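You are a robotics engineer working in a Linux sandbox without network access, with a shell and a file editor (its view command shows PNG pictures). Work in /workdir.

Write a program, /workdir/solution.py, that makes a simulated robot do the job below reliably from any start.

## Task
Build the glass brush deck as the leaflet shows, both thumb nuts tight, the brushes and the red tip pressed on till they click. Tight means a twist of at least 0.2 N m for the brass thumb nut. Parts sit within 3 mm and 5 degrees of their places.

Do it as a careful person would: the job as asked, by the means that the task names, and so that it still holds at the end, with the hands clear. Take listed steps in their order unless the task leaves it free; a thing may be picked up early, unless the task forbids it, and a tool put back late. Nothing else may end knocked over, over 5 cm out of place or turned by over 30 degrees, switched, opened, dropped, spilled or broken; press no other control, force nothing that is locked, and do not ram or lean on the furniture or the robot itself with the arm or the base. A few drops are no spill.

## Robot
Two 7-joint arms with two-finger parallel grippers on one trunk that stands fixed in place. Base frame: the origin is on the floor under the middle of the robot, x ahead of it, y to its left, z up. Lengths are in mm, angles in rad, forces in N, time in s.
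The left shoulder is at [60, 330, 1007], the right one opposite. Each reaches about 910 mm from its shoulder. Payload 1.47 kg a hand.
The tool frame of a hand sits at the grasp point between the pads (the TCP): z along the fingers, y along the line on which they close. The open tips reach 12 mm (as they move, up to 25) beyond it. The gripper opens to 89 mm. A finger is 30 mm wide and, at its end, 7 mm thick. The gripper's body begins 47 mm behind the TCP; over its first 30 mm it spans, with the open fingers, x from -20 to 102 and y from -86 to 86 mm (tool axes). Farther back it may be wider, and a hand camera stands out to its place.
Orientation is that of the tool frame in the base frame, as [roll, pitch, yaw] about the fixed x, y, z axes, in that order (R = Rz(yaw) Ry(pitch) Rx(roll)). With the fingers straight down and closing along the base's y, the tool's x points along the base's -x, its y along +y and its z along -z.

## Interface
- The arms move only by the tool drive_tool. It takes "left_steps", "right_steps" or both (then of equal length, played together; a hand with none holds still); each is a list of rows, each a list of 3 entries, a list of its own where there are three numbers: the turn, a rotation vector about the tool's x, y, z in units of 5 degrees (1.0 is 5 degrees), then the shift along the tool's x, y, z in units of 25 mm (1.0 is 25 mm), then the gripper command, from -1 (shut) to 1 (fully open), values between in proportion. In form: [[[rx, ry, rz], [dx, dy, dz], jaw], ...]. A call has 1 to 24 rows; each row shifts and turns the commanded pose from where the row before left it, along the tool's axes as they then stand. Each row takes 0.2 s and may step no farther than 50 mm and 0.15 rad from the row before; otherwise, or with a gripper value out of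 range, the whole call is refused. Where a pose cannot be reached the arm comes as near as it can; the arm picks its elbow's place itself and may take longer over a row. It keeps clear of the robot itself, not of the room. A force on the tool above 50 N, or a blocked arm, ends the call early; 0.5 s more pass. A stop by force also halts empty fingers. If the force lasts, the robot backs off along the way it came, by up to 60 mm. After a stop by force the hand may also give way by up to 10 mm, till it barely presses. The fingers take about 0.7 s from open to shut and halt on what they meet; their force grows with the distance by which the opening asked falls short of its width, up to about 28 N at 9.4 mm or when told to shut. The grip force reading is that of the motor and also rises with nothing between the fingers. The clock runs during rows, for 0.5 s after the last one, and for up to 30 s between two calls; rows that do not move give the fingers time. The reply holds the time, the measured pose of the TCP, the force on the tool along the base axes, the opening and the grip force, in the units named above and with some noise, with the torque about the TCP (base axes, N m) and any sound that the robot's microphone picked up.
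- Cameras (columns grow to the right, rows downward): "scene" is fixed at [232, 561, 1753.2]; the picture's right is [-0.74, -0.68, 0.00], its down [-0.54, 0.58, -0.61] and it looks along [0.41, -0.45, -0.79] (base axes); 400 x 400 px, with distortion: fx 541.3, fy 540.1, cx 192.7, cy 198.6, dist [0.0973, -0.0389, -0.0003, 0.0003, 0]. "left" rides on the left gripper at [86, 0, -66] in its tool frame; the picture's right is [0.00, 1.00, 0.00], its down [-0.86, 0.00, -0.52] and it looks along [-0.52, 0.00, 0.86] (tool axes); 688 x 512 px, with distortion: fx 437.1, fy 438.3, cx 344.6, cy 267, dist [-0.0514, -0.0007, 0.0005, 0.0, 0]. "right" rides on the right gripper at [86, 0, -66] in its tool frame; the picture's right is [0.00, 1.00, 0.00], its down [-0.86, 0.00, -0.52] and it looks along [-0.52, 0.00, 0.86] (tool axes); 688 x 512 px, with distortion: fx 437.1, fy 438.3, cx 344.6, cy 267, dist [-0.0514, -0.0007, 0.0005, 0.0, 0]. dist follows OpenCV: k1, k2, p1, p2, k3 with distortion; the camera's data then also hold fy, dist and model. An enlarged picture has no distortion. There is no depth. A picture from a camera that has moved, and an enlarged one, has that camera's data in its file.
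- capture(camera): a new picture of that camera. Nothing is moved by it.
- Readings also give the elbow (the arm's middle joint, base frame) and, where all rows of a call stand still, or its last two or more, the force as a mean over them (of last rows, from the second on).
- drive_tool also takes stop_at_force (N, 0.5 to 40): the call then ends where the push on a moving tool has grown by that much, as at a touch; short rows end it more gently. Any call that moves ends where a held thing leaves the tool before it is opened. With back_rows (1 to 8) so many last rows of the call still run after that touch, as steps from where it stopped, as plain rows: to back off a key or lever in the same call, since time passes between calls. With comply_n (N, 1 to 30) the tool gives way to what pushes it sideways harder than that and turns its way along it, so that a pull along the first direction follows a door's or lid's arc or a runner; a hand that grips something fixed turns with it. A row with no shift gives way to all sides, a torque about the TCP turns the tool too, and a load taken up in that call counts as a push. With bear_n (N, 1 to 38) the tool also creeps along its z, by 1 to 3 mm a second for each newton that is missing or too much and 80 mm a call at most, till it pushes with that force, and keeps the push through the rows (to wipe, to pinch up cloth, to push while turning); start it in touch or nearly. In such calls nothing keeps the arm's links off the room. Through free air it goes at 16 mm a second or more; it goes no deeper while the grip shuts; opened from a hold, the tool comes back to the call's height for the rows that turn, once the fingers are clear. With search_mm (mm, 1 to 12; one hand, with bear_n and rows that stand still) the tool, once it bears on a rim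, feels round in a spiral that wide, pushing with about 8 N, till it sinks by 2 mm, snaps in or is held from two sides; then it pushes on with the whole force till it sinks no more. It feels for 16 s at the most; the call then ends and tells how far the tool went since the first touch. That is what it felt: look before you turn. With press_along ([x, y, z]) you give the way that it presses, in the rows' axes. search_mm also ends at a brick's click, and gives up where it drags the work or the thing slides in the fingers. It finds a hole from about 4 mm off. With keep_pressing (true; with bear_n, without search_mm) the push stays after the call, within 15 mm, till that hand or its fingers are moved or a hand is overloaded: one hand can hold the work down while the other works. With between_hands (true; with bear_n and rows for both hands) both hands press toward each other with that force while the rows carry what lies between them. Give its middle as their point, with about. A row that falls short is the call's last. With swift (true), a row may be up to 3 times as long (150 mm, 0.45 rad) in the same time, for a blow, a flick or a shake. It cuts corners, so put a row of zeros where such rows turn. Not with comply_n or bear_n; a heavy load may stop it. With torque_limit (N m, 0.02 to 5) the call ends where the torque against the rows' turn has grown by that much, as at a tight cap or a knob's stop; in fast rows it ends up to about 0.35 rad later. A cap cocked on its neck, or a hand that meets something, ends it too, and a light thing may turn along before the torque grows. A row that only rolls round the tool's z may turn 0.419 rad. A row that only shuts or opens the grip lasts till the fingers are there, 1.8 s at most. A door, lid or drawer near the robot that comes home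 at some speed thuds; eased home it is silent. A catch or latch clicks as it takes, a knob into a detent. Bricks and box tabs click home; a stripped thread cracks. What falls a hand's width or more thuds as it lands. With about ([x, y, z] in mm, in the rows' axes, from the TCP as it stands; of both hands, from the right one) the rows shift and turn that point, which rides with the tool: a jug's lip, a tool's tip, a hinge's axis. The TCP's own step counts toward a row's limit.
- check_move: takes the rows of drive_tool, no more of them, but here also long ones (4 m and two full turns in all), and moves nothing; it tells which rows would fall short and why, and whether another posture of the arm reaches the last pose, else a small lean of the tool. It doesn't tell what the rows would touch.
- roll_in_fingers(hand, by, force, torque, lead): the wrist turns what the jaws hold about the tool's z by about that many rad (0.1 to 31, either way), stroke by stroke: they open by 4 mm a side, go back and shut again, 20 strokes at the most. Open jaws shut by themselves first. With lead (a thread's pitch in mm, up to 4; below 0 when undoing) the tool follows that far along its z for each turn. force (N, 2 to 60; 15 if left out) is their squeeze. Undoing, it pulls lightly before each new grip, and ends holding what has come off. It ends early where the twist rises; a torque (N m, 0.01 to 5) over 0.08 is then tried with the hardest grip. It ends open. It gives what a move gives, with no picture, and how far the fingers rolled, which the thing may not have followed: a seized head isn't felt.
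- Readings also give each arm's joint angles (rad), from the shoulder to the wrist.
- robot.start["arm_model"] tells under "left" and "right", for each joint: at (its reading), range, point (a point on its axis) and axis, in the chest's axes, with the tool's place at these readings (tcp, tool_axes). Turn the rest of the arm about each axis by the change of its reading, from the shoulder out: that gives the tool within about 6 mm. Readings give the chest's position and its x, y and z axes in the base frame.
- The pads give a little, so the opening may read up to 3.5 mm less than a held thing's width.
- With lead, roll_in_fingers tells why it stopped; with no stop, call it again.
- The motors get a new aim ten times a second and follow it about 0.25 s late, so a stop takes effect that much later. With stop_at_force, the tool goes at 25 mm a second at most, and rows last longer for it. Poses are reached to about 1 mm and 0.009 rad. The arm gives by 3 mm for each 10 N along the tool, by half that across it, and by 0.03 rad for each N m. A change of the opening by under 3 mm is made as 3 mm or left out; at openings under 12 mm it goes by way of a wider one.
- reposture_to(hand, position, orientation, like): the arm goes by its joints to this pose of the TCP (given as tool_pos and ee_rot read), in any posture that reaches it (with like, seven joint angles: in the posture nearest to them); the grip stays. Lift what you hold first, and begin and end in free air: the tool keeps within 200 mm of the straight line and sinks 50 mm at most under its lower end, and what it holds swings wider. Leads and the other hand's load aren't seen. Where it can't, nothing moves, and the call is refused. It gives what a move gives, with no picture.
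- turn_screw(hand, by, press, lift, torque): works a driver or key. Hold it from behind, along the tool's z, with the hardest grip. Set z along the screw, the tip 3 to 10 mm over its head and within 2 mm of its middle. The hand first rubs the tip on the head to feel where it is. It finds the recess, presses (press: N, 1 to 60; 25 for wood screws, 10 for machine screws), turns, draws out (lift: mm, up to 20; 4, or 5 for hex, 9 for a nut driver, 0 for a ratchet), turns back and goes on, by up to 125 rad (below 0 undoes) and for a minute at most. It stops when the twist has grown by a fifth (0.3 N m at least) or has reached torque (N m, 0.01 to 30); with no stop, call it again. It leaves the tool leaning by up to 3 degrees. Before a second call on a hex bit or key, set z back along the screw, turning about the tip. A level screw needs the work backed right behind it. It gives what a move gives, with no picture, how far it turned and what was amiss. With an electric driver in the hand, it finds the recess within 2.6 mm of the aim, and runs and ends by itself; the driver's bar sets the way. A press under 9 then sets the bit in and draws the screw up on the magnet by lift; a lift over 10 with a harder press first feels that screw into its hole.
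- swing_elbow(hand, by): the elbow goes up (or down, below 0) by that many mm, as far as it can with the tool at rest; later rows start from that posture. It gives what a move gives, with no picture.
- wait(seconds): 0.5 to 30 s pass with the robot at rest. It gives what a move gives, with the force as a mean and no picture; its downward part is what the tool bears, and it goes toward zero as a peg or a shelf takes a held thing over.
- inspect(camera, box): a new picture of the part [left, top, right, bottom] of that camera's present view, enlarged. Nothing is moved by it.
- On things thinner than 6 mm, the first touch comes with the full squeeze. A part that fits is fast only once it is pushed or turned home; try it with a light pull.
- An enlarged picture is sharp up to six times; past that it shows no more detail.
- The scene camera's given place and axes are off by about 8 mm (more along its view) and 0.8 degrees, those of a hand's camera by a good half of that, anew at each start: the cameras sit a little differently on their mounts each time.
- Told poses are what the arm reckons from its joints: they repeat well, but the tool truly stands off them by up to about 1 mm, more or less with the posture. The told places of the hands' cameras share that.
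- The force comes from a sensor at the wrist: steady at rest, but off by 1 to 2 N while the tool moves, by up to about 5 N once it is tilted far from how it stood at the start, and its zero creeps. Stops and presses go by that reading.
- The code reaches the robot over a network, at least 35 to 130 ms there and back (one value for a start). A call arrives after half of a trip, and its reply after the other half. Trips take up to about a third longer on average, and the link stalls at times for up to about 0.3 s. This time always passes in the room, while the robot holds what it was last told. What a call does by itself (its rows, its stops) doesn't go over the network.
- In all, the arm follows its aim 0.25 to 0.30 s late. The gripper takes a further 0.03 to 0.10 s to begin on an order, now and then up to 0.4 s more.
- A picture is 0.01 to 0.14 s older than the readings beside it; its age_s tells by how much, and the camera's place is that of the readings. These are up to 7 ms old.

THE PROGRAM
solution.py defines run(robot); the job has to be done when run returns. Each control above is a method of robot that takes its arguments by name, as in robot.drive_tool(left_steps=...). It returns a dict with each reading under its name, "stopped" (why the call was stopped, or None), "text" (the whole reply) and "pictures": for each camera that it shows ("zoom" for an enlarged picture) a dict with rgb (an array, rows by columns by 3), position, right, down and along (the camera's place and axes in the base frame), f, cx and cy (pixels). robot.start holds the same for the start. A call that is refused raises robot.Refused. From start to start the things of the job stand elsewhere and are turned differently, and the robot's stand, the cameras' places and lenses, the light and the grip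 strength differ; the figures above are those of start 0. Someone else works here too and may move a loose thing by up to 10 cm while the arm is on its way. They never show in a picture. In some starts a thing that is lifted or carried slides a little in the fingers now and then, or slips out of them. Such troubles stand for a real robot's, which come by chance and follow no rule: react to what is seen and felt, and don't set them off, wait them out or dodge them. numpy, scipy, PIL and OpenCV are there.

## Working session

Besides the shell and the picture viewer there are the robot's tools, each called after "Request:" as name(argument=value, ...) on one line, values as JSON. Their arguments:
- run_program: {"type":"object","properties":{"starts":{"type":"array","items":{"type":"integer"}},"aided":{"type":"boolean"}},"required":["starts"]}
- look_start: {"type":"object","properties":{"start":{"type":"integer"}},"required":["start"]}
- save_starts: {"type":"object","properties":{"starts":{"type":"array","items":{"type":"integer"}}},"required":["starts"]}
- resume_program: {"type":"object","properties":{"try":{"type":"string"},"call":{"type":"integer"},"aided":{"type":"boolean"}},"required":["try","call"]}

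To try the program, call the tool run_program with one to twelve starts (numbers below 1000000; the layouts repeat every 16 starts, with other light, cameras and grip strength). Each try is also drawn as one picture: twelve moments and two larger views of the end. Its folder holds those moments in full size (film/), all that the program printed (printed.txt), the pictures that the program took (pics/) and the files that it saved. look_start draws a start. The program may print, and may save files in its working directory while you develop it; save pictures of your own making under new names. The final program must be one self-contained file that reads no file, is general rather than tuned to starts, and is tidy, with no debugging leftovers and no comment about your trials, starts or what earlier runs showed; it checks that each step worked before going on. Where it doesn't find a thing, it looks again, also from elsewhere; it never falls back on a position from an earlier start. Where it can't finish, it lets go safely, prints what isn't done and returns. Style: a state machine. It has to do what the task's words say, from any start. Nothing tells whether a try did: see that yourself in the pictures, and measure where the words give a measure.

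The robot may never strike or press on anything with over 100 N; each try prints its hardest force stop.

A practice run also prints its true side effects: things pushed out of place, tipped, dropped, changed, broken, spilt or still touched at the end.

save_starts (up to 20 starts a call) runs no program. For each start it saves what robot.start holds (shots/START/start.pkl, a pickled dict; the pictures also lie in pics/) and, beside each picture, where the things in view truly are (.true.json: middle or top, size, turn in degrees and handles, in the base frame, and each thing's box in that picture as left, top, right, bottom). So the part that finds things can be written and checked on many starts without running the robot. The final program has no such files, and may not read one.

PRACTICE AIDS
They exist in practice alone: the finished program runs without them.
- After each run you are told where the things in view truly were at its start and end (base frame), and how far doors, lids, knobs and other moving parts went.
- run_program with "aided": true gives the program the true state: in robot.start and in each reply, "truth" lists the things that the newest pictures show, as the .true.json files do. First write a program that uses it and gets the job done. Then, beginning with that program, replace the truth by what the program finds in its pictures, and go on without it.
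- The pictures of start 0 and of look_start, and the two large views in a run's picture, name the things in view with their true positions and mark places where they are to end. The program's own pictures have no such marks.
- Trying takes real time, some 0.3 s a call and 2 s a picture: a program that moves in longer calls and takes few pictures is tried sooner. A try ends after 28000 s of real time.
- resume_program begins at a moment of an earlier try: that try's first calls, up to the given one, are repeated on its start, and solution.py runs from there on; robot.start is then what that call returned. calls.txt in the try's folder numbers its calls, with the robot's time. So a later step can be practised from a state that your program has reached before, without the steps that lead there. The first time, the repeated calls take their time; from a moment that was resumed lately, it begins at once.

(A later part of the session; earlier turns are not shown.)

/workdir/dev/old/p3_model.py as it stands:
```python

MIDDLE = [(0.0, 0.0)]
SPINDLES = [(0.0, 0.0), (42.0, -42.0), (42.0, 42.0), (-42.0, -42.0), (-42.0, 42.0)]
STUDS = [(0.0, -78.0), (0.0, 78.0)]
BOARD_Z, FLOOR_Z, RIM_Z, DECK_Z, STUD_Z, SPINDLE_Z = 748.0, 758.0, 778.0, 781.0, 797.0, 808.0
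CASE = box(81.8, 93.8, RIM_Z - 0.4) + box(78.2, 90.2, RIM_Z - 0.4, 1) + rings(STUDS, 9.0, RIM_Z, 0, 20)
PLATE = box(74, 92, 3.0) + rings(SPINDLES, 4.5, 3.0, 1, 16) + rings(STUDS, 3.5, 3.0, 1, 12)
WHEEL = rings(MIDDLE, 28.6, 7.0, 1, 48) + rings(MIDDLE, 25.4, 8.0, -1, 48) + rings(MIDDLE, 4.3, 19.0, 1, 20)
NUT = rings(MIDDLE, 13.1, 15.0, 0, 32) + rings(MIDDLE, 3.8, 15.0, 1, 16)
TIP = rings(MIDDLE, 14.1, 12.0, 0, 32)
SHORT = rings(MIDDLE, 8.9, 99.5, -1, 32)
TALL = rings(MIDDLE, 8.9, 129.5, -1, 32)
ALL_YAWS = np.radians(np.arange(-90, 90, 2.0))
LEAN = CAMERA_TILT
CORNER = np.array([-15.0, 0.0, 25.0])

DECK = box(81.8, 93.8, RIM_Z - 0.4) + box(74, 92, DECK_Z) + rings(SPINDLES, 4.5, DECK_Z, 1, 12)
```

```bash
cd /workdir/dev; ls; cat build.sh; wc -l p*.py x_dev.py x20.py; cat x_dev.py; cat x20.py
```

```text
M.pkl
a.png
b.png
build.sh
c.png
d.png
dv.py
kin.py
lib0.py
m1.py
mont.py
old
p1_base.py
p2_vis.py
p3_model.py
p4_job.py
scenes.png
t1.py
t10.py
t11.py
t12.py
t13.py
t14.py
t15.py
t16.py
t17.py
t18.py
t19.py
t2.py
t20.py
t3.py
t4.py
t5.py
t6.py
t7.py
t8.py
t9.py
v0.py
x006.npy
x1.py
x10.py
x11.py
x12.py
x13.py
x14.py
x15.py
x16.py
x17.py
x18.py
x19.py
x2.py
x20.py
x3.py
x4.py
x5.py
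x6.py
x7.py
x8.py
x9.py
x_common.py
x_dev.py
x_tmp.py
#!/bin/bash
cd /workdir/dev; cat p[0-9]_*.py "$@" > ../solution.py; python3 -m py_compile ../solution.py
  258 p1_base.py
  208 p2_vis.py
  123 p3_model.py
  626 p4_job.py
   46 x_dev.py
    8 x20.py
 1269 total


import pickle, time, copy
np.set_printoptions(suppress=True, precision=2, linewidth=200)
_log, _jlog = open('log.txt', 'w'), open('joints.txt', 'w')
_ctx = {'state': '', 'job': None, 'n': 0, 't': 0, 'views': [], 'snaps': {}}
_PARTS = {s.part.name: s.part for s in STEPS}
def trace(*a):
    s = ' '.join(f'{x:.2f}' if isinstance(x, (float, np.floating)) else str(x) for x in a)
    _log.write(f"{_ctx['t']:.0f} #{_ctx['n']} [{_ctx['job'].done if _ctx['job'] else ''}{_ctx['state']}] {s}\n"); _log.flush()
def note(job):
    _ctx['state'], _ctx['job'] = job.state, job
    snap = {k: v for k, v in vars(job).items() if k not in ('robot', 'hands', 'hand', 'loose', 'bays')}
    snap['bays'] = [(p.name, q) for p, q in job.bays]
    snap['loose'] = [(p.name, q) for p, q in job.loose]; snap['hand'] = job.hands.index(job.hand)
    snap['hands'] = [{k: v for k, v in vars(h).items() if k != 'robot'} for h in job.hands]
    _ctx['snaps'][_ctx['n']] = copy.deepcopy(snap)
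    pickle.dump(_ctx['snaps'], open('snaps.pkl', 'wb'))
def restore(robot, folder, n):
    import glob
    snap = pickle.load(open(glob.glob(f'/workdir/runs/{folder}*')[0] + '/snaps.pkl', 'rb'))[n]
    job = Job.__new__(Job); fresh = None
    try: fresh = Job(robot)
    except KeyError: pass
    job = fresh or job
    job.robot = robot
    hands = []
    for d in snap.pop('hands'):
        h = Hand.__new__(Hand); vars(h).update(d); h.robot = robot; hands.append(h)
    job.hands, job.hand = hands, hands[snap.pop('hand')]
    job.loose = [(_PARTS[p], q) for p, q in snap.pop('loose')]
    job.bays = [(_PARTS[p], q) for p, q in snap.pop('bays', [])]; job.fallen = set()
    for h in hands: h.twist = 0.0
    vars(job).update(snap); _ctx['n'] = n; _ctx['job'] = job
    return job
def watch(hand, reply):
    _ctx['n'] += reply is not hand.robot.start; _ctx['t'] = reply['t']
    _jlog.write(f"{_ctx['n']} {_ctx['job'].done if _ctx['job'] else 0} {_ctx['state'] or '-'} {hand.side} " + ' '.join(f'{v:.0f}' for v in hand.pos) + f" {np.arctan2(hand.rot[0, 1], -hand.rot[1, 1]):.2f} " + ' '.join(f'{v:.2f}' for v in reply[hand.side + '_joint angles']) + '\n'); _jlog.flush()
    s = reply.get('stopped'); odd = {k: str(v)[:90] for k, v in reply.items() if 'reach' in k or (k == 'heard' and v != 'snap') or 'short' in k}
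    if s and 'as much as was asked' not in s and 'torque asked' not in s: odd['stopped'] = s[:110]
    if odd: trace('!!', hand.side, hand.pos, hand.width, odd)
def keep(hand, view):
    _ctx['n'] += 1; job = _ctx['job']
    _ctx['views'].append(dict(n=_ctx['n'], state=_ctx['state'], done=job.done, fitted=job.fitted, side=hand.side, mount=hand.mount, case=job.case, pos=hand.pos, rot=hand.rot,
                              width=hand.width, held=hand.held() if hand.grip else None, source=job.source))
    pickle.dump(_ctx['views'], open('views.pkl', 'wb'))

def run(robot):
    job = restore(robot, '035_start48', 103)
    job.hand.read(robot.start); job.bays = [(WHITE, job.source)]
    job.state = 'recover'; job.setbacks = 1
    adv = job.advance
    job.advance = lambda: (adv(), None if job.done >= 5 else 'find')[1]
    job.run()
```

```bash
cd /workdir/dev; cat p1_base.py p2_vis.py
```

```text
"""Builds the glass brush deck: five wheels, the plate, two nuts, the tall brush, its tip and four short brushes."""
from collections import namedtuple

import cv2
import numpy as np
from scipy.optimize import least_squares
from scipy.sparse.csgraph import shortest_path
from scipy.spatial.transform import Rotation

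UP = np.array([0.0, 0.0, 1.0])
SHOULDER = {'left': np.array([60.0, 330.0]), 'right': np.array([60.0, -330.0])}
CAMERA_AT = np.array([86.0, 0.0, -66.0])
LEAN = 0.545  # with the fingers leaning so far, the hand's camera looks straight down
FINGER_END = 25.0
CORNER = np.array([-15.0, 0.0, FINGER_END])  # the lowest edge of leaning fingers
FULL_OPENING = 89.0
UPRIGHT_REACH, REACH_PER_LEAN, LEANING_REACH = 712.0, 260.0, 820.0
WRIST, WRIST_REACH = 228.0, 695.0  # the wrist lies so far behind the tool, and so far at most from the shoulder
CLEAR_Z = 1005.0  # a tool at this height passes over everything of the kit


class Setback(Exception):
    """A step went wrong in a way that another try may mend."""


# ---------------------------------------------------------------- geometry
# A pose is x, y, yaw, the height of the thing's foot, and its tilt about x and y.

def turn(vector):
    return Rotation.from_rotvec(vector).as_matrix()


def turn_between(a, b):
    """Rotation vector, in the axes of a, that takes a to b."""
    return Rotation.from_matrix(a.T @ b).as_rotvec()


def attitude(heading, lean=LEAN):
    """Tool axes with level jaws, the fingers leaning towards `heading`, the camera on that side."""
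    return turn(UP * heading) @ np.diag([1.0, -1.0, -1.0]) @ turn([0.0, lean, 0.0])


def at(xy, z):
    return np.array([xy[0], xy[1], z], float)


def toward(heading):
    return np.array([np.cos(heading), np.sin(heading), 0.0])


def apart(a, b):
    return float(np.hypot(a[0] - b[0], a[1] - b[1]))


def wrap(angle, period=2 * np.pi):
    return (angle + period / 2) % period - period / 2


def pose_at(xy, z, yaw=0.0):
    return np.array([xy[0], xy[1], yaw, z, 0.0, 0.0])


def axes_of(pose):
    return turn([pose[4], pose[5], 0.0]) @ turn(UP * pose[2])


def pose_from(foot, axes):
    tilt = np.arccos(np.clip(axes[2, 2], -1, 1)) * toward(np.arctan2(axes[1, 2], axes[0, 2]) + np.pi / 2)
    level = turn(-tilt) @ axes
    return np.r_[foot[:2], np.arctan2(level[1, 0], level[0, 0]), foot[2], tilt[:2]]


def tilt_of(pose):
    return float(np.hypot(*pose[4:]))


def placed(pose, points):
    """Points of a thing's own frame in the base frame."""
    return np.asarray(points, float) @ axes_of(pose).T + at(pose, pose[3])


def plain(values):
    return [float(v) for v in values]


def route(start, goal, posts, shoulder, margin=72.0):
    """Corners of a short level way from start to goal that keeps off the posts, or None."""
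    ring = np.array([toward(a)[:2] for a in np.arange(12) * np.pi / 6])
    rooms = [min(margin, apart(post, start) - 1, apart(post, goal) - 1) for post in posts]
    corners = [post[:2] + (room + 8) * way for post, room in zip(posts, rooms) for way in ring]
    nodes = np.array([start[:2], goal[:2]] + [c for c in corners if apart(c, shoulder) < LEANING_REACH])
    legs = nodes[None] - nodes[:, None]
    lengths = np.linalg.norm(legs, axis=2) + 1e-6
    costs = lengths + 20.0
    for post, room in zip(posts, rooms):
        offset = (post[:2] - nodes)[:, None]
        share = np.clip(np.sum(offset * legs, 2) / lengths ** 2, 0, 1)
        costs[np.linalg.norm(offset - share[..., None] * legs, axis=2) < room] = np.inf
    before = shortest_path(costs, indices=1, return_predecessors=True)[1]
    way = [0]
    while way[-1] > 1 or len(way) == 1:
        way.append(before[way[-1]])
    return nodes[way[1:]] if way[-1] == 1 else None


# ---------------------------------------------------------------- the arms

class Hand:
    """One arm with its gripper and camera."""

    def __init__(self, robot, side):
        self.robot, self.side, self.shoulder = robot, side, SHOULDER[side]
        self.mount = np.zeros(6)
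        self.opening = FULL_OPENING
        self.aim = np.eye(3)
        self.grip = None
        self.parked = False
        self.sounds = ''
        self.read(robot.start)

    def read(self, reply):
        self.pos = np.array(reply[self.side + '_tool_pos'], float)
        self.rot = Rotation.from_euler('xyz', reply[self.side + '_ee_rot']).as_matrix()
        self.force = np.array(reply.get(self.side + '_mean force', reply[self.side + '_ft_force']), float)
        self.width = reply[self.side + '_gripper_width']
        self.twist = np.abs(reply[self.side + '_joint angles'])[[2, 4]].max()  # of the upper arm or the forearm
        self.sounds += str(reply.get('heard') or '')
        if np.linalg.norm(turn_between(self.aim, self.rot)) > 0.014:
            self.aim = self.rot
        self.parked = False
        watch(self, reply)  #dev
        return reply.get('stopped')

    def bearing(self, point):
        return float(np.arctan2(point[1] - self.shoulder[1], point[0] - self.shoulder[0]))

    def row(self, shift=(0, 0, 0), spin=(0, 0, 0)):
        jaw = float(np.clip(2 * self.opening / FULL_OPENING - 1, -1, 1))
        return [plain(np.degrees(spin) / 5), plain(np.divide(shift, 25)), jaw]

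    def drive(self, rows, **options):
        return self.read(self.robot.drive_tool(**{self.side + '_steps': rows}, **options))

    def go(self, pos, rot=None, step=35.0, **options):
        """Straight move; returns why it stopped, or None."""
        rot = self.aim if rot is None else rot
        shift, spin = np.asarray(pos, float) - self.pos, turn_between(self.aim, rot)
        count = int(max(1, np.ceil(np.linalg.norm(shift) / step), np.ceil(np.linalg.norm(spin) / 0.13)))
        rows = [self.row((self.aim @ turn(spin * k / count)).T @ shift / count, spin / count) for k in range(count)]
        rows.append(self.row())
        stopped = None
        while rows and not stopped:
            self.aim = rot
            stopped, rows = self.drive(rows[:24], **options), rows[24:]
        return stopped

    def settle(self, pos, point=(0, 0, 0)):
        """Trims the position until a point that rides with the tool is at `pos`."""
        for gain in (1.0, 0.7, 0.7, 0.7):
            error = pos - self.pos - self.rot @ point
            if np.linalg.norm(error[:2]) < 0.5 and abs(error[2]) < 1.2:
                return
            self.go(self.pos + gain * error)
        if apart(pos, self.pos + self.rot @ point) > 2.5:
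            raise Setback('the arm falls short')

    def rise(self, z):
        if z > self.pos[2] + 2:
            self.go(at(self.pos, z))

    def reposture(self, pos, rot):
        """Goes to a pose by the joints, with the elbow up."""
        sign = 1 if self.side == 'right' else -1
        bearing, heading = self.bearing(pos), np.arctan2(rot[0, 1], -rot[1, 1])
        like = [sign * bearing, 0.3, 0.0, 1.9, 0.0, 0.6, sign * wrap(bearing - heading)]
        self.aim = rot
        self.read(self.robot.reposture_to(hand=self.side, position=plain(pos), like=plain(like),
                                          orientation=plain(Rotation.from_matrix(rot).as_euler('xyz'))))

    def swing_towards(self, pos, rot):
        """Goes by the joints to a high pose from which `pos` lies straight ahead."""
        self.rise(CLEAR_Z)
        ahead = toward(self.bearing(pos))
        reach = min(max(apart(pos, self.shoulder) - 40, 470), 540 + WRIST * rot[:, 2] @ ahead)
        self.reposture(at(self.shoulder, CLEAR_Z) + reach * ahead, rot)

    def reaches(self, pos, rot):
        return np.linalg.norm(pos - WRIST * rot[:, 2] - at(self.shoulder, CLEAR_Z)) < WRIST_REACH

    def set_jaws(self, opening):
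        self.opening = opening
        self.drive([self.row()] * 3)

    def downward(self):
        """The way to push, in the tool's axes: slanted, because a loaded arm springs outwards."""
        way = self.rot.T @ (-UP - 0.3 * toward(self.bearing(self.pos)))
        return way / np.linalg.norm(way)

    def press(self, force, **options):
        self.drive([self.row()] * 10, bear_n=force, press_along=plain(self.downward()), **options)

    def ease(self):
        """Takes a push off again; the arm springs by about a millimetre for each newton."""
        for _ in range(5):
            if self.force[2] > 3:
                self.drive([self.row(-self.downward() * min(self.force[2], 25))] + [self.row()] * 3)

    def tug(self):
        """Pulls lightly and tells whether the held thing stays down."""
        height, pull = self.pos[2], max(self.force[2], 0) + 4
        self.drive([self.row(-self.downward() * pull)] + [self.row()] * 3)
        fast = self.pos[2] - height < 1.5
        self.drive([self.row(self.downward() * 4)] + [self.row()] * 3)
        return fast

    def roll(self, by, **options):
        """Turns what is between the jaws; tells whether the twist reached the torque asked for."""
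        return 'torque asked for' in str(self.read(self.robot.roll_in_fingers(hand=self.side, by=by, **options)))

    def hold(self, pose):
        """Notes where the held thing sits in the fingers."""
        self.grip = self.rot.T @ (at(pose, pose[3]) - self.pos), self.rot.T @ axes_of(pose)

    def held(self):
        """The present pose of the held thing."""
        return pose_from(self.pos + self.rot @ self.grip[0], self.rot @ self.grip[1])

    def bring(self, pose, **options):
        """Moves the held thing to a pose."""
        rot = axes_of(pose) @ self.grip[1].T
        return self.go(at(pose, pose[3]) - rot @ self.grip[0], rot, **options)

    @staticmethod
    def viewpoint(target, height, heading):
        """The tool's pose that puts the camera so high over a point."""
        rot = attitude(heading)
        return target + UP * height - rot @ CAMERA_AT, rot

    def shape(self):
        """Points all over the gripper and its camera, in the tool's axes."""
        half = self.opening / 2
        slices = ((25, -15, 15, half, half + 7), (8, -15, 15, half, half + 12), (-10, -15, 15, half, half + 15),
                  (-25, -8, 8, half, half + 32), (-38, -22, 24, 0, half + 48), (-60, -25, 28, 0, half + 48),
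                  (-50, 72, 102, 0, 16), (-80, -53, 102, 0, 20), (-100, -33, 33, 0, 55), (-145, -40, 40, 0, 50))
        return np.array([(x, side * y, z) for z, back, front, inner, outer in slices for side in (1, -1)
                         for x in np.linspace(back, front, 2 + (front - back) // 12)
                         for y in np.linspace(inner, outer, 2 + int(outer - inner) // 12)])

    def look(self):
        view = View(self.robot.capture(camera=self.side)['pictures'][self.side], self.mount)
        for side in (1, -1):
            finger = [(x, side * (self.width / 2 + y), z) for x in (-16, 16)
                      for y, z in ((0, FINGER_END + 1), (12, FINGER_END + 1), (0, -25), (36, -25))]
            view.cover(self.pos + finger @ self.rot.T)
        keep(self, view)  #dev
        return view


# ---------------------------------------------------------------- seeing

class View:
    """A picture and its camera, whose told place is corrected by `mount` (turn, shift)."""

    def __init__(self, picture, mount, clear=None):
        self.picture = picture
        self.rgb = picture['rgb'].astype(np.float32)
        self.clear = np.ones(self.rgb.shape[:2], np.uint8) if clear is None else clear
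        self.clear[:4] = self.clear[-4:] = self.clear[:, :4] = self.clear[:, -4:] = 0
        self.focal = np.array([picture['f'], picture.get('fy', picture['f'])])
        self.centre = np.array([picture['cx'], picture['cy']])
        self.dist = np.array(picture.get('dist', np.zeros(5)), float)
        self.remount(mount)

    def remount(self, mount):
        told = np.array([self.picture[k] for k in ('right', 'down', 'along')], float).T
        self.pos = np.array(self.picture['position'], float) + told @ mount[3:6]
        self.axes = told @ turn(mount[:3])
        return self

    def project(self, points):
        local = (np.asarray(points, float) - self.pos) @ self.axes
        depth = np.maximum(local[..., 2], 1.0)
        x, y = np.clip(local[..., 0] / depth, -1.5, 1.5), np.clip(local[..., 1] / depth, -1.5, 1.5)
        k1, k2, p1, p2, k3 = self.dist
        r2 = x * x + y * y
        radial = 1 + r2 * (k1 + r2 * (k2 + r2 * k3))
        bent = np.stack([x * radial + 2 * p1 * x * y + p2 * (r2 + 2 * x * x),
                         y * radial + 2 * p2 * x * y + p1 * (r2 + 2 * y * y)], -1)
        return bent * self.focal + self.centre

    def cover(self, points):
        """Marks what a solid with these corners hides."""
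        cv2.fillConvexPoly(self.clear, cv2.convexHull(np.rint(self.project(points)).astype(np.int32)), 0)

    def shows(self, pixels):
        cells = np.clip(np.rint(pixels).astype(int), 0, np.array(self.clear.shape[::-1]) - 1)
        return self.clear[cells[..., 1], cells[..., 0]] > 0

    def sample(self, pixels):
        grid = np.asarray(pixels, np.float32)
        return cv2.remap(self.rgb, grid[..., 0], grid[..., 1], cv2.INTER_LINEAR, borderMode=cv2.BORDER_REPLICATE)

    def colour(self, points):
        pixels = self.project(points)
        shown = self.shows(pixels)
        return np.median(self.sample(pixels[None])[0, shown if shown.any() else ~shown], 0) + 1.0

    def plan(self, centre, half, z, cell):
        """The picture laid on the level plane at height z: colours, what is in view, and each cell's place."""
        ticks = np.arange(-half, half + cell / 2, cell)
        gx, gy = np.meshgrid(centre[0] + ticks, centre[1] + ticks)
        grid = np.stack([gx, gy, np.full_like(gx, z)], -1)
        pixels = self.project(grid)
        return self.sample(pixels), self.shows(pixels), grid

    def edges(self, outline, pose, reach):
        """Looks across an outline for its edge: which points are in view, which have one, where, and the way across."""
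        points, normals = outline.at(pose)
        pixels = self.project(points)
        along = self.project(points + np.cross(UP, normals) * 0.2) - pixels
        along /= np.linalg.norm(along, axis=1, keepdims=True) + 1e-9
        across = np.stack([-along[:, 1], along[:, 0]], 1)
        across *= np.sign(np.sum(across * (self.project(points + normals * 0.2) - pixels), 1))[:, None]
        span = max(2.0, reach * self.focal[0] / np.linalg.norm(points - self.pos, axis=1).mean())
        steps = np.arange(-np.ceil(span) - 2, np.ceil(span) + 2.1, 0.5)
        line = pixels[:, None] + steps[None, :, None] * across[:, None]
        profile = sum(self.sample(line + k * along[:, None]) for k in (-1.0, 0.0, 1.0)) / 3
        profile = cv2.GaussianBlur(profile, (7, 1), 1.2)
        slope = profile[:, 2:] - profile[:, :-2]
        strength = np.linalg.norm(slope, axis=2) / np.sqrt(3)
        strength *= outline.sign[:, None] * slope.sum(2) >= 0
        before, here, after, steps = strength[:, :-2], strength[:, 1:-1], strength[:, 2:], steps[2:-2]
        peaks = np.where((here >= before) & (here > after) & (np.abs(steps) <= span), here, 0.0)
        best = np.argmax(np.sqrt(peaks) * np.exp(-0.5 * (steps / span) ** 2), 1)
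        a, b, c = (v[np.arange(len(best)), best] for v in (before, here, after))
        offset = steps[best] + 0.25 * np.clip((a - c) / np.minimum(a - 2 * b + c, -1e-6), -1, 1)
        seen = self.shows(pixels) & (outline.facing * np.sum(normals * (self.pos - points), 1) >= 0)
        found = seen & (peaks[np.arange(len(best)), best] > 2.5)
        return seen, found, pixels + offset[:, None] * across, across


class Outline:
    """Level edges of a thing, as points with outward normals.

    sign: brighter (+1) or darker (-1) outside. facing: seen only where it faces the camera (+1) or faces away (-1).
    """

    def __init__(self, points, normals, sign=0, facing=0):
        self.points, self.normals = np.asarray(points, float), np.asarray(normals, float)
        self.sign, self.facing = (np.broadcast_to(v, len(self.points)).astype(float) for v in (sign, facing))

    def __add__(self, other):
        return Outline(*(np.concatenate([getattr(self, k), getattr(other, k)])
                         for k in ('points', 'normals', 'sign', 'facing')))

    def at(self, pose):
        return placed(pose, self.points), self.normals @ axes_of(pose).T


def rings(centres, radius, z, sign=0, count=24, middle=0.0, half=np.pi, facing=0):
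    """Circles, or arcs that reach `half` to each side of the direction `middle`."""
    normals = np.array([toward(middle + half * ((2 * k + 1) / count - 1)) for k in range(count)])
    points = np.vstack([at(c, z) + radius * normals for c in centres])
    return Outline(points, np.tile(normals, (len(centres), 1)), sign, facing)


def box(half_x, half_y, z, sign=0, facing=0, centre=(0, 0), sides=range(4), margin=5.0, gap=3.0):
    """A rectangle's sides, counted from +x by quarter turns."""
    points, normals = [], []
    for side in sides:
        out = toward(side * np.pi / 2)
        reach, half = (half_y, half_x) if side % 2 else (half_x, half_y)
        for s in np.linspace(margin - half, half - margin, max(4, int(2 * (half - margin) / gap))):
            points.append(at(centre, z) + reach * out + s * np.cross(UP, out))
            normals.append(out)
    return Outline(points, normals, sign, facing)


def search(view, outline, guess, half, yaws=(0.0,), cell=1.0, count=1, depth=13.0):
    """Best places (score, pose) of an outline within `half` of `guess`, by the directions of edges."""
    level = np.median(outline.points[:, 2])
    flat = np.abs(outline.points[:, 2] - level) < depth
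    level += guess[3]
    stencils = []
    for yaw in yaws:
        points, normals = (v[flat] for v in outline.at(pose_at(guess, guess[3], yaw)))
        rays = points - view.pos
        stencils.append((view.pos + rays * (level - view.pos[2]) / rays[:, 2:] - at(guess, level), normals))
    pad = int(np.ceil(max(np.abs(points).max() for points, _ in stencils) / cell)) + 1
    rgb, shown, grid = view.plan(guess, (int(half / cell) + pad) * cell, level, cell)
    rgb = cv2.GaussianBlur(rgb, (0, 0), 0.9)
    gx, gy = cv2.Sobel(rgb, -1, 1, 0) / 8, cv2.Sobel(rgb, -1, 0, 1) / 8
    energy = (gx * gx + gy * gy).mean(2) + 16.0
    field = np.dstack([(gx * gx - gy * gy).mean(2) / energy, (2 * gx * gy).mean(2) / energy,
                       gx.mean(2) / np.sqrt(energy), gy.mean(2) / np.sqrt(energy)]) * shown[..., None]
    sign, scores = outline.sign[flat], []
    for points, n in stencils:
        weights = np.stack([(n[:, 0] ** 2 - n[:, 1] ** 2) * (sign == 0), 2 * n[:, 0] * n[:, 1] * (sign == 0),
                            n[:, 0] * sign, n[:, 1] * sign], 1) / len(n)
        kernel = np.zeros((2 * pad + 1, 2 * pad + 1, 4), np.float32)
        cells = np.rint(points[:, :2] / cell).astype(int) + pad
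        np.add.at(kernel, (cells[:, 1], cells[:, 0]), weights)
        scores.append(cv2.matchTemplate(field.astype(np.float32), kernel, cv2.TM_CCORR))
    which, score = np.argmax(scores, 0), np.max(scores, 0)
    places = []
    for _ in range(count):
        row, col = np.unravel_index(np.argmax(score), score.shape)
        places.append((float(score[row, col]), pose_at(grid[row + pad, col + pad], guess[3], yaws[which[row, col]])))
        cv2.circle(score, (int(col), int(row)), int(16 / cell), -1.0, -1)
    return places


def gaps(view, outline, pose, edges):
    _, found, pixels, across = edges
    return np.sum((view.project(placed(pose, outline.points[found])) - pixels[found]) * across[found], 1)


def fit(views, outline, pose, free=(0, 1), reaches=(3.0, 1.5, 1.0)):
    """Draws an outline onto the pictures' edges. Gives the share of its visible length that matches, and the pose."""
    unit = np.diag([1.0, 1.0, 0.01, 1.0, 0.02, 0.02])[list(free)]

    def misfits(change):
        return np.concatenate([gaps(view, outline, pose + change @ unit, e) for view, e in zip(views, edges)])

    for reach in reaches:
        edges = [view.edges(outline, pose, reach) for view in views]
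        if min(e[1].sum() for e in edges) < 10:
            return 0.0, pose
        change = least_squares(lambda c: np.r_[misfits(c), 0.05 * c], np.zeros(len(free)),
                               loss='cauchy', f_scale=0.35 * reach + 0.2).x
        pose = pose + change @ unit
    scale = views[0].focal[0] / np.linalg.norm(placed(pose, outline.points).mean(0) - views[0].pos)
    matches = np.sum(np.abs(misfits(np.zeros(len(free)))) < max(0.45 * scale, 0.8))
    return float(matches / sum(max(e[0].sum(), 0.25 * len(outline.points)) for e in edges)), pose


def best_of(results):
    return max(results, key=lambda result: result[0])


def pin_down(view, outline, guess, rises=(0.0,)):
    """Share and exact pose of a large thing near `guess`; its height is free if several `rises` are to be tried."""
    free = (0, 1, 2, 3) if len(rises) > 1 else (0, 1, 2)
    yaws = guess[2] + np.radians(np.arange(-2.4, 2.5, 0.8))
    _, pose = best_of([search(view, outline, pose_at(guess, guess[3] + rise), 7, yaws, 0.8)[0] for rise in rises])
    return best_of([fit([view], outline, start, free, (1.8, 1.2, 1.0)) for start in (pose, guess)])


def solve_mount(views, outline, poses, mount=(0,) * 6):
    """From several views of one thing: the camera's correction, the thing's pose, and each view's share."""
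    unit = np.array([0.002] * 3 + [1.0] * 5 + [0.01])
    state = np.r_[mount, np.median(poses, 0)[:3]] / unit
    edges = [view.edges(outline, pose, 1.2) for view, pose in zip(views, poses)]

    def misfits(x):
        x = x * unit
        return [gaps(v.remount(x[:6]), outline, pose_at(x[6:8], 0, x[8]), e) for v, e in zip(views, edges)]

    for soft in (4.0, 1.0, 0.5):
        state = least_squares(lambda x: np.concatenate(misfits(x) + [0.05 * x[:6]]), state,
                              loss='cauchy', f_scale=soft).x
    shares = [np.sum(np.abs(gap) < 1.2) / max(e[0].sum(), 1) for gap, e in zip(misfits(state), edges)]
    state = state * unit
    return state[:6], pose_at(state[6:8], 0, state[8]), shares
```

```bash
cd /workdir/dev; cat p3_model.py
```

```text
# ---------------------------------------------------------------- the kit
# The case's own x is along its short side. Its outlines carry true heights, those of parts start at the foot.

MIDDLE = [(0.0, 0.0)]
CORNERS = [(42.0, 42.0), (-42.0, 42.0), (42.0, -42.0), (-42.0, -42.0)]
STUDS = [(0.0, -78.0), (0.0, 78.0)]
TABS = [(-66.0, 0.0), (66.0, 0.0)]
TABLE_Z, BOARD_Z, WHEEL_Z, RIM_Z, DECK_Z, BRUSH_Z, STUD_Z, SPINDLE_Z = 740, 748, 758, 778, 781, 784, 797, 808
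ALL_YAWS = np.radians(np.arange(-90, 90, 2.0))


def tab_outline(z):
    left, right = (box(6, 14, z + 19, 1, -1, tab, margin=2, gap=1.5) + box(6, 14, z, 1, 1, tab, margin=2, gap=1.5)
                   for tab in TABS)
    return left + right


RIM = box(81.8, 93.8, RIM_Z - 0.4)
OPEN_CASE = RIM + box(78.2, 90.2, RIM_Z - 0.4, 1) + rings(STUDS, 9.0, RIM_Z, 0, 20)
SHUT_CASE = (RIM + box(78.2, 90.2, RIM_Z - 0.4, 1, sides=(0, 2)) + box(74, 92, DECK_Z, -1, sides=(0, 2))
             + tab_outline(DECK_Z))
BOLTED_CASE = SHUT_CASE + rings(STUDS, 13.1, DECK_Z + 15, 0, 32) + rings(STUDS, 3.8, DECK_Z + 15, 1, 16)

# What the gripper must keep off, as upright cylinders: x, y, radius, top.
CASE_BULK = ([(x, y, 3, RIM_Z) for x, y, _ in box(80, 92, 0, margin=0, gap=10).points]
             + [(*place, 5, SPINDLE_Z) for place in MIDDLE + CORNERS] + [(*place, 9, STUD_Z) for place in STUDS])
PLATE_BULK = ([(x, y, 18, 3) for x in np.linspace(-56, 56, 5) for y in np.linspace(-74, 74, 6)]
              + [(*tab, 14, 22) for tab in TABS])

# A form is how a fallen part looks from above in one attitude. foot, axes: the part's own frame within it.
Form = namedtuple('Form', 'outline patch foot axes yaws')


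def tipped(profile, circles, skin, tilt):
    """The form of a turned part with this profile, these edges and these coloured rings, each as (radius, height)."""
    radii, heights = np.transpose(profile)
    axes = turn([0.0, tilt, 0.0])
    foot = np.array([-np.sin(tilt) * heights[-1] / 2, 0, np.max(radii * np.sin(tilt) - heights * np.cos(tilt))])

    def in_sight(points):
        rays = points[:, None] + np.arange(3, 120, 1.5)[:, None] * axes[2]
        return np.all(np.hypot(rays[..., 0], rays[..., 1]) > np.interp(rays[..., 2], heights, radii, 0, 0) - 0.5, 1)

    def hoops(pairs):
        return [rings(MIDDLE, radius, z, count=int(12 + 2 * radius) if radius > 5 else 48) for radius, z in pairs]

    points = [hoop.points for hoop in hoops(circles)]
    tangents = [np.cross(UP, hoop.normals) for hoop in hoops(circles)]
    for (r0, z0), (r1, z1) in zip(profile, profile[1:]):
        length = np.hypot(r1 - r0, z1 - z0)
        for side in (1, -1) if z1 > z0 + 1 else ():
            way = np.array([0, side * (r1 - r0), z1 - z0]) / length
            points.append((0, side * r0, z0) + np.outer(np.arange(1.2, length - 0.5, 1.8), way))
            tangents.append(np.tile(way, (len(points[-1]), 1)))
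    points, normals = np.vstack(points), np.cross(np.vstack(tangents) @ axes.T, UP)
    spread = np.linalg.norm(normals, axis=1)
    keep = in_sight(points) & (spread > 0.45)
    points, normals = points[keep] @ axes.T + foot, normals[keep] / spread[keep, None]
    offsets = points - points[:, None]
    keep = ~np.any((np.hypot(offsets[..., 0], offsets[..., 1]) < 1.8) & (offsets[..., 2] > 2.4), 1)
    patch = np.vstack([hoop.points for hoop in hoops(skin)])
    yaws = np.arange(0, 2 * np.pi, np.pi / 18) if np.sin(tilt) > 0.01 else (0.0,)
    return Form(Outline(points[keep], normals[keep]), patch[in_sight(patch)] @ axes.T + foot, foot, axes, yaws)


# outline: as seen from above. in_hand: as seen between the jaws. patch: where its colour shows.
# pinch: height of the fingers' lowest edge over the foot. width: what the jaws read on it.
# waist, girth: the height and the width at which it is taken when it has fallen over.
Part = namedtuple('Part', 'name outline in_hand patch colour radius height pinch width profile forms waist girth')


def is_white(r, g, b):
    return r < 1.4 * b and g < 1.3 * r


def wheel(name, colour):
    outline = rings(MIDDLE, 28.6, 7, 1, 48) + rings(MIDDLE, 25.4, 8, -1, 48) + rings(MIDDLE, 4.3, 19, 1, 20)
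    profile = [(25.4, 0), (28.6, 1), (28.6, 7), (25.4, 8), (11, 8), (11, 20)]
    circles = [(4.3, 0), (25.4, 0), (28.6, 1), (28.6, 7), (25.4, 8), (11, 20), (4.3, 20)]
    forms = [tipped(profile, circles, [(18, 0.5), (18, 7.5), (11, 14)], tilt)
             for tilt in (0, 0.35, 0.7, 1.1, np.pi / 2, 2.1, 2.55, np.pi)]
    return Part(name, outline, outline, rings(MIDDLE, 20, 8).points, colour, 29, 20, 10, 22, profile, forms, 4, 57)


def brush(name, colour, height):
    stem = rings(MIDDLE, 8.82, height - 1.5, -1, 40, facing=-1) + rings(MIDDLE, 9, height - 19, -1, 12, facing=1)
    lowest_bristles = rings(MIDDLE, 24.5, 21, 0, 32, 0, 0.9)
    return Part(name, stem, lowest_bristles, rings(MIDDLE, 15, height - 20).points, colour, 26, height, height - 15, 18,
                [], [], height - 9, 18)


NUT_OUTLINE = rings(MIDDLE, 13.1, 15, 0, 32) + rings(MIDDLE, 3.8, 15, 1, 16)
NUT_PROFILE = [(8.5, 0), (8.5, 5), (13.1, 5), (13.1, 15)]
TIP_PROFILE = [(14, 0), (14, 12), (12.5, 17), (9, 20.5), (3, 23)]
NUT_FORMS = [tipped(NUT_PROFILE, [(3.8, 0), (8.5, 0), (13.1, 5), (13.1, 15), (3.8, 15)],
                    [(11, 5.5), (12.4, 10), (8.5, 14.5)], tilt) for tilt in (0, 0.4, 0.85, np.pi / 2, 2.6, np.pi)]
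TIP_FORMS = [tipped(TIP_PROFILE, [(14, 0)], [(13.2, 6), (8, 20.5)], tilt)
             for tilt in (0, np.pi / 2, 1.9)]
PLATE_OUTLINE = box(74, 92, 3) + rings(MIDDLE + CORNERS, 4.5, 3, 1, 16) + rings(STUDS, 3.5, 3, 1, 12)
ORANGE = wheel('orange wheel', lambda r, g, b: r > 1.6 * b)
WHITE = wheel('white wheel', is_white)
PLATE = Part('deck plate', PLATE_OUTLINE, PLATE_OUTLINE, rings(MIDDLE, 19, 3).points,
             is_white, 118, 22, 5, 28, [], [], 0, 0)
NUT = Part('thumb nut', NUT_OUTLINE, NUT_OUTLINE, rings(MIDDLE, 8.5, 15).points,
           lambda r, g, b: 0.8 * g < r < 1.8 * g and r > 0.85 * b, 14, 15, 2.5, 26, NUT_PROFILE, NUT_FORMS, 10, 26)
TALL = brush('tall black brush', lambda r, g, b: max(r, g, b) < 130 and b < 1.5 * r, 131)
SHORT = brush('short blue brush', lambda r, g, b: b > 1.6 * r and b > 1.2 * g, 101)
TIP = Part('red tip', rings(MIDDLE, 14.1, 12, 0, 32),
           rings(MIDDLE, 13.9, 1, 0, 16, 0, 1.0) + rings(MIDDLE, 14.5, 14.5, 0, 16, np.pi, 1.0),
           rings(MIDDLE, 8.5, 18).points, lambda r, g, b: r > 1.8 * g and r > 1.8 * b, 15, 23, 4, 28, TIP_PROFILE, TIP_FORMS, 7, 28)

# place: in the case's frame. entry: the top of what it goes on. seat: where its foot comes to rest.
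# finish: the state that makes it fast.
Step = namedtuple('Step', 'part place entry seat finish')
STEPS = ([Step(ORANGE, MIDDLE[0], SPINDLE_Z, WHEEL_Z, 'release')]
         + [Step(WHITE, place, SPINDLE_Z, WHEEL_Z, 'release') for place in CORNERS]
         + [Step(PLATE, MIDDLE[0], SPINDLE_Z, RIM_Z, 'release')]
         + [Step(NUT, place, STUD_Z, DECK_Z + 7, 'release') for place in STUDS]
         + [Step(TALL, MIDDLE[0], SPINDLE_Z, BRUSH_Z, 'click')]
         + [Step(TIP, MIDDLE[0], BRUSH_Z + TALL.height, BRUSH_Z + TALL.height - 11, 'click')]
         + [Step(SHORT, place, SPINDLE_Z, BRUSH_Z, 'click') for place in CORNERS])
```

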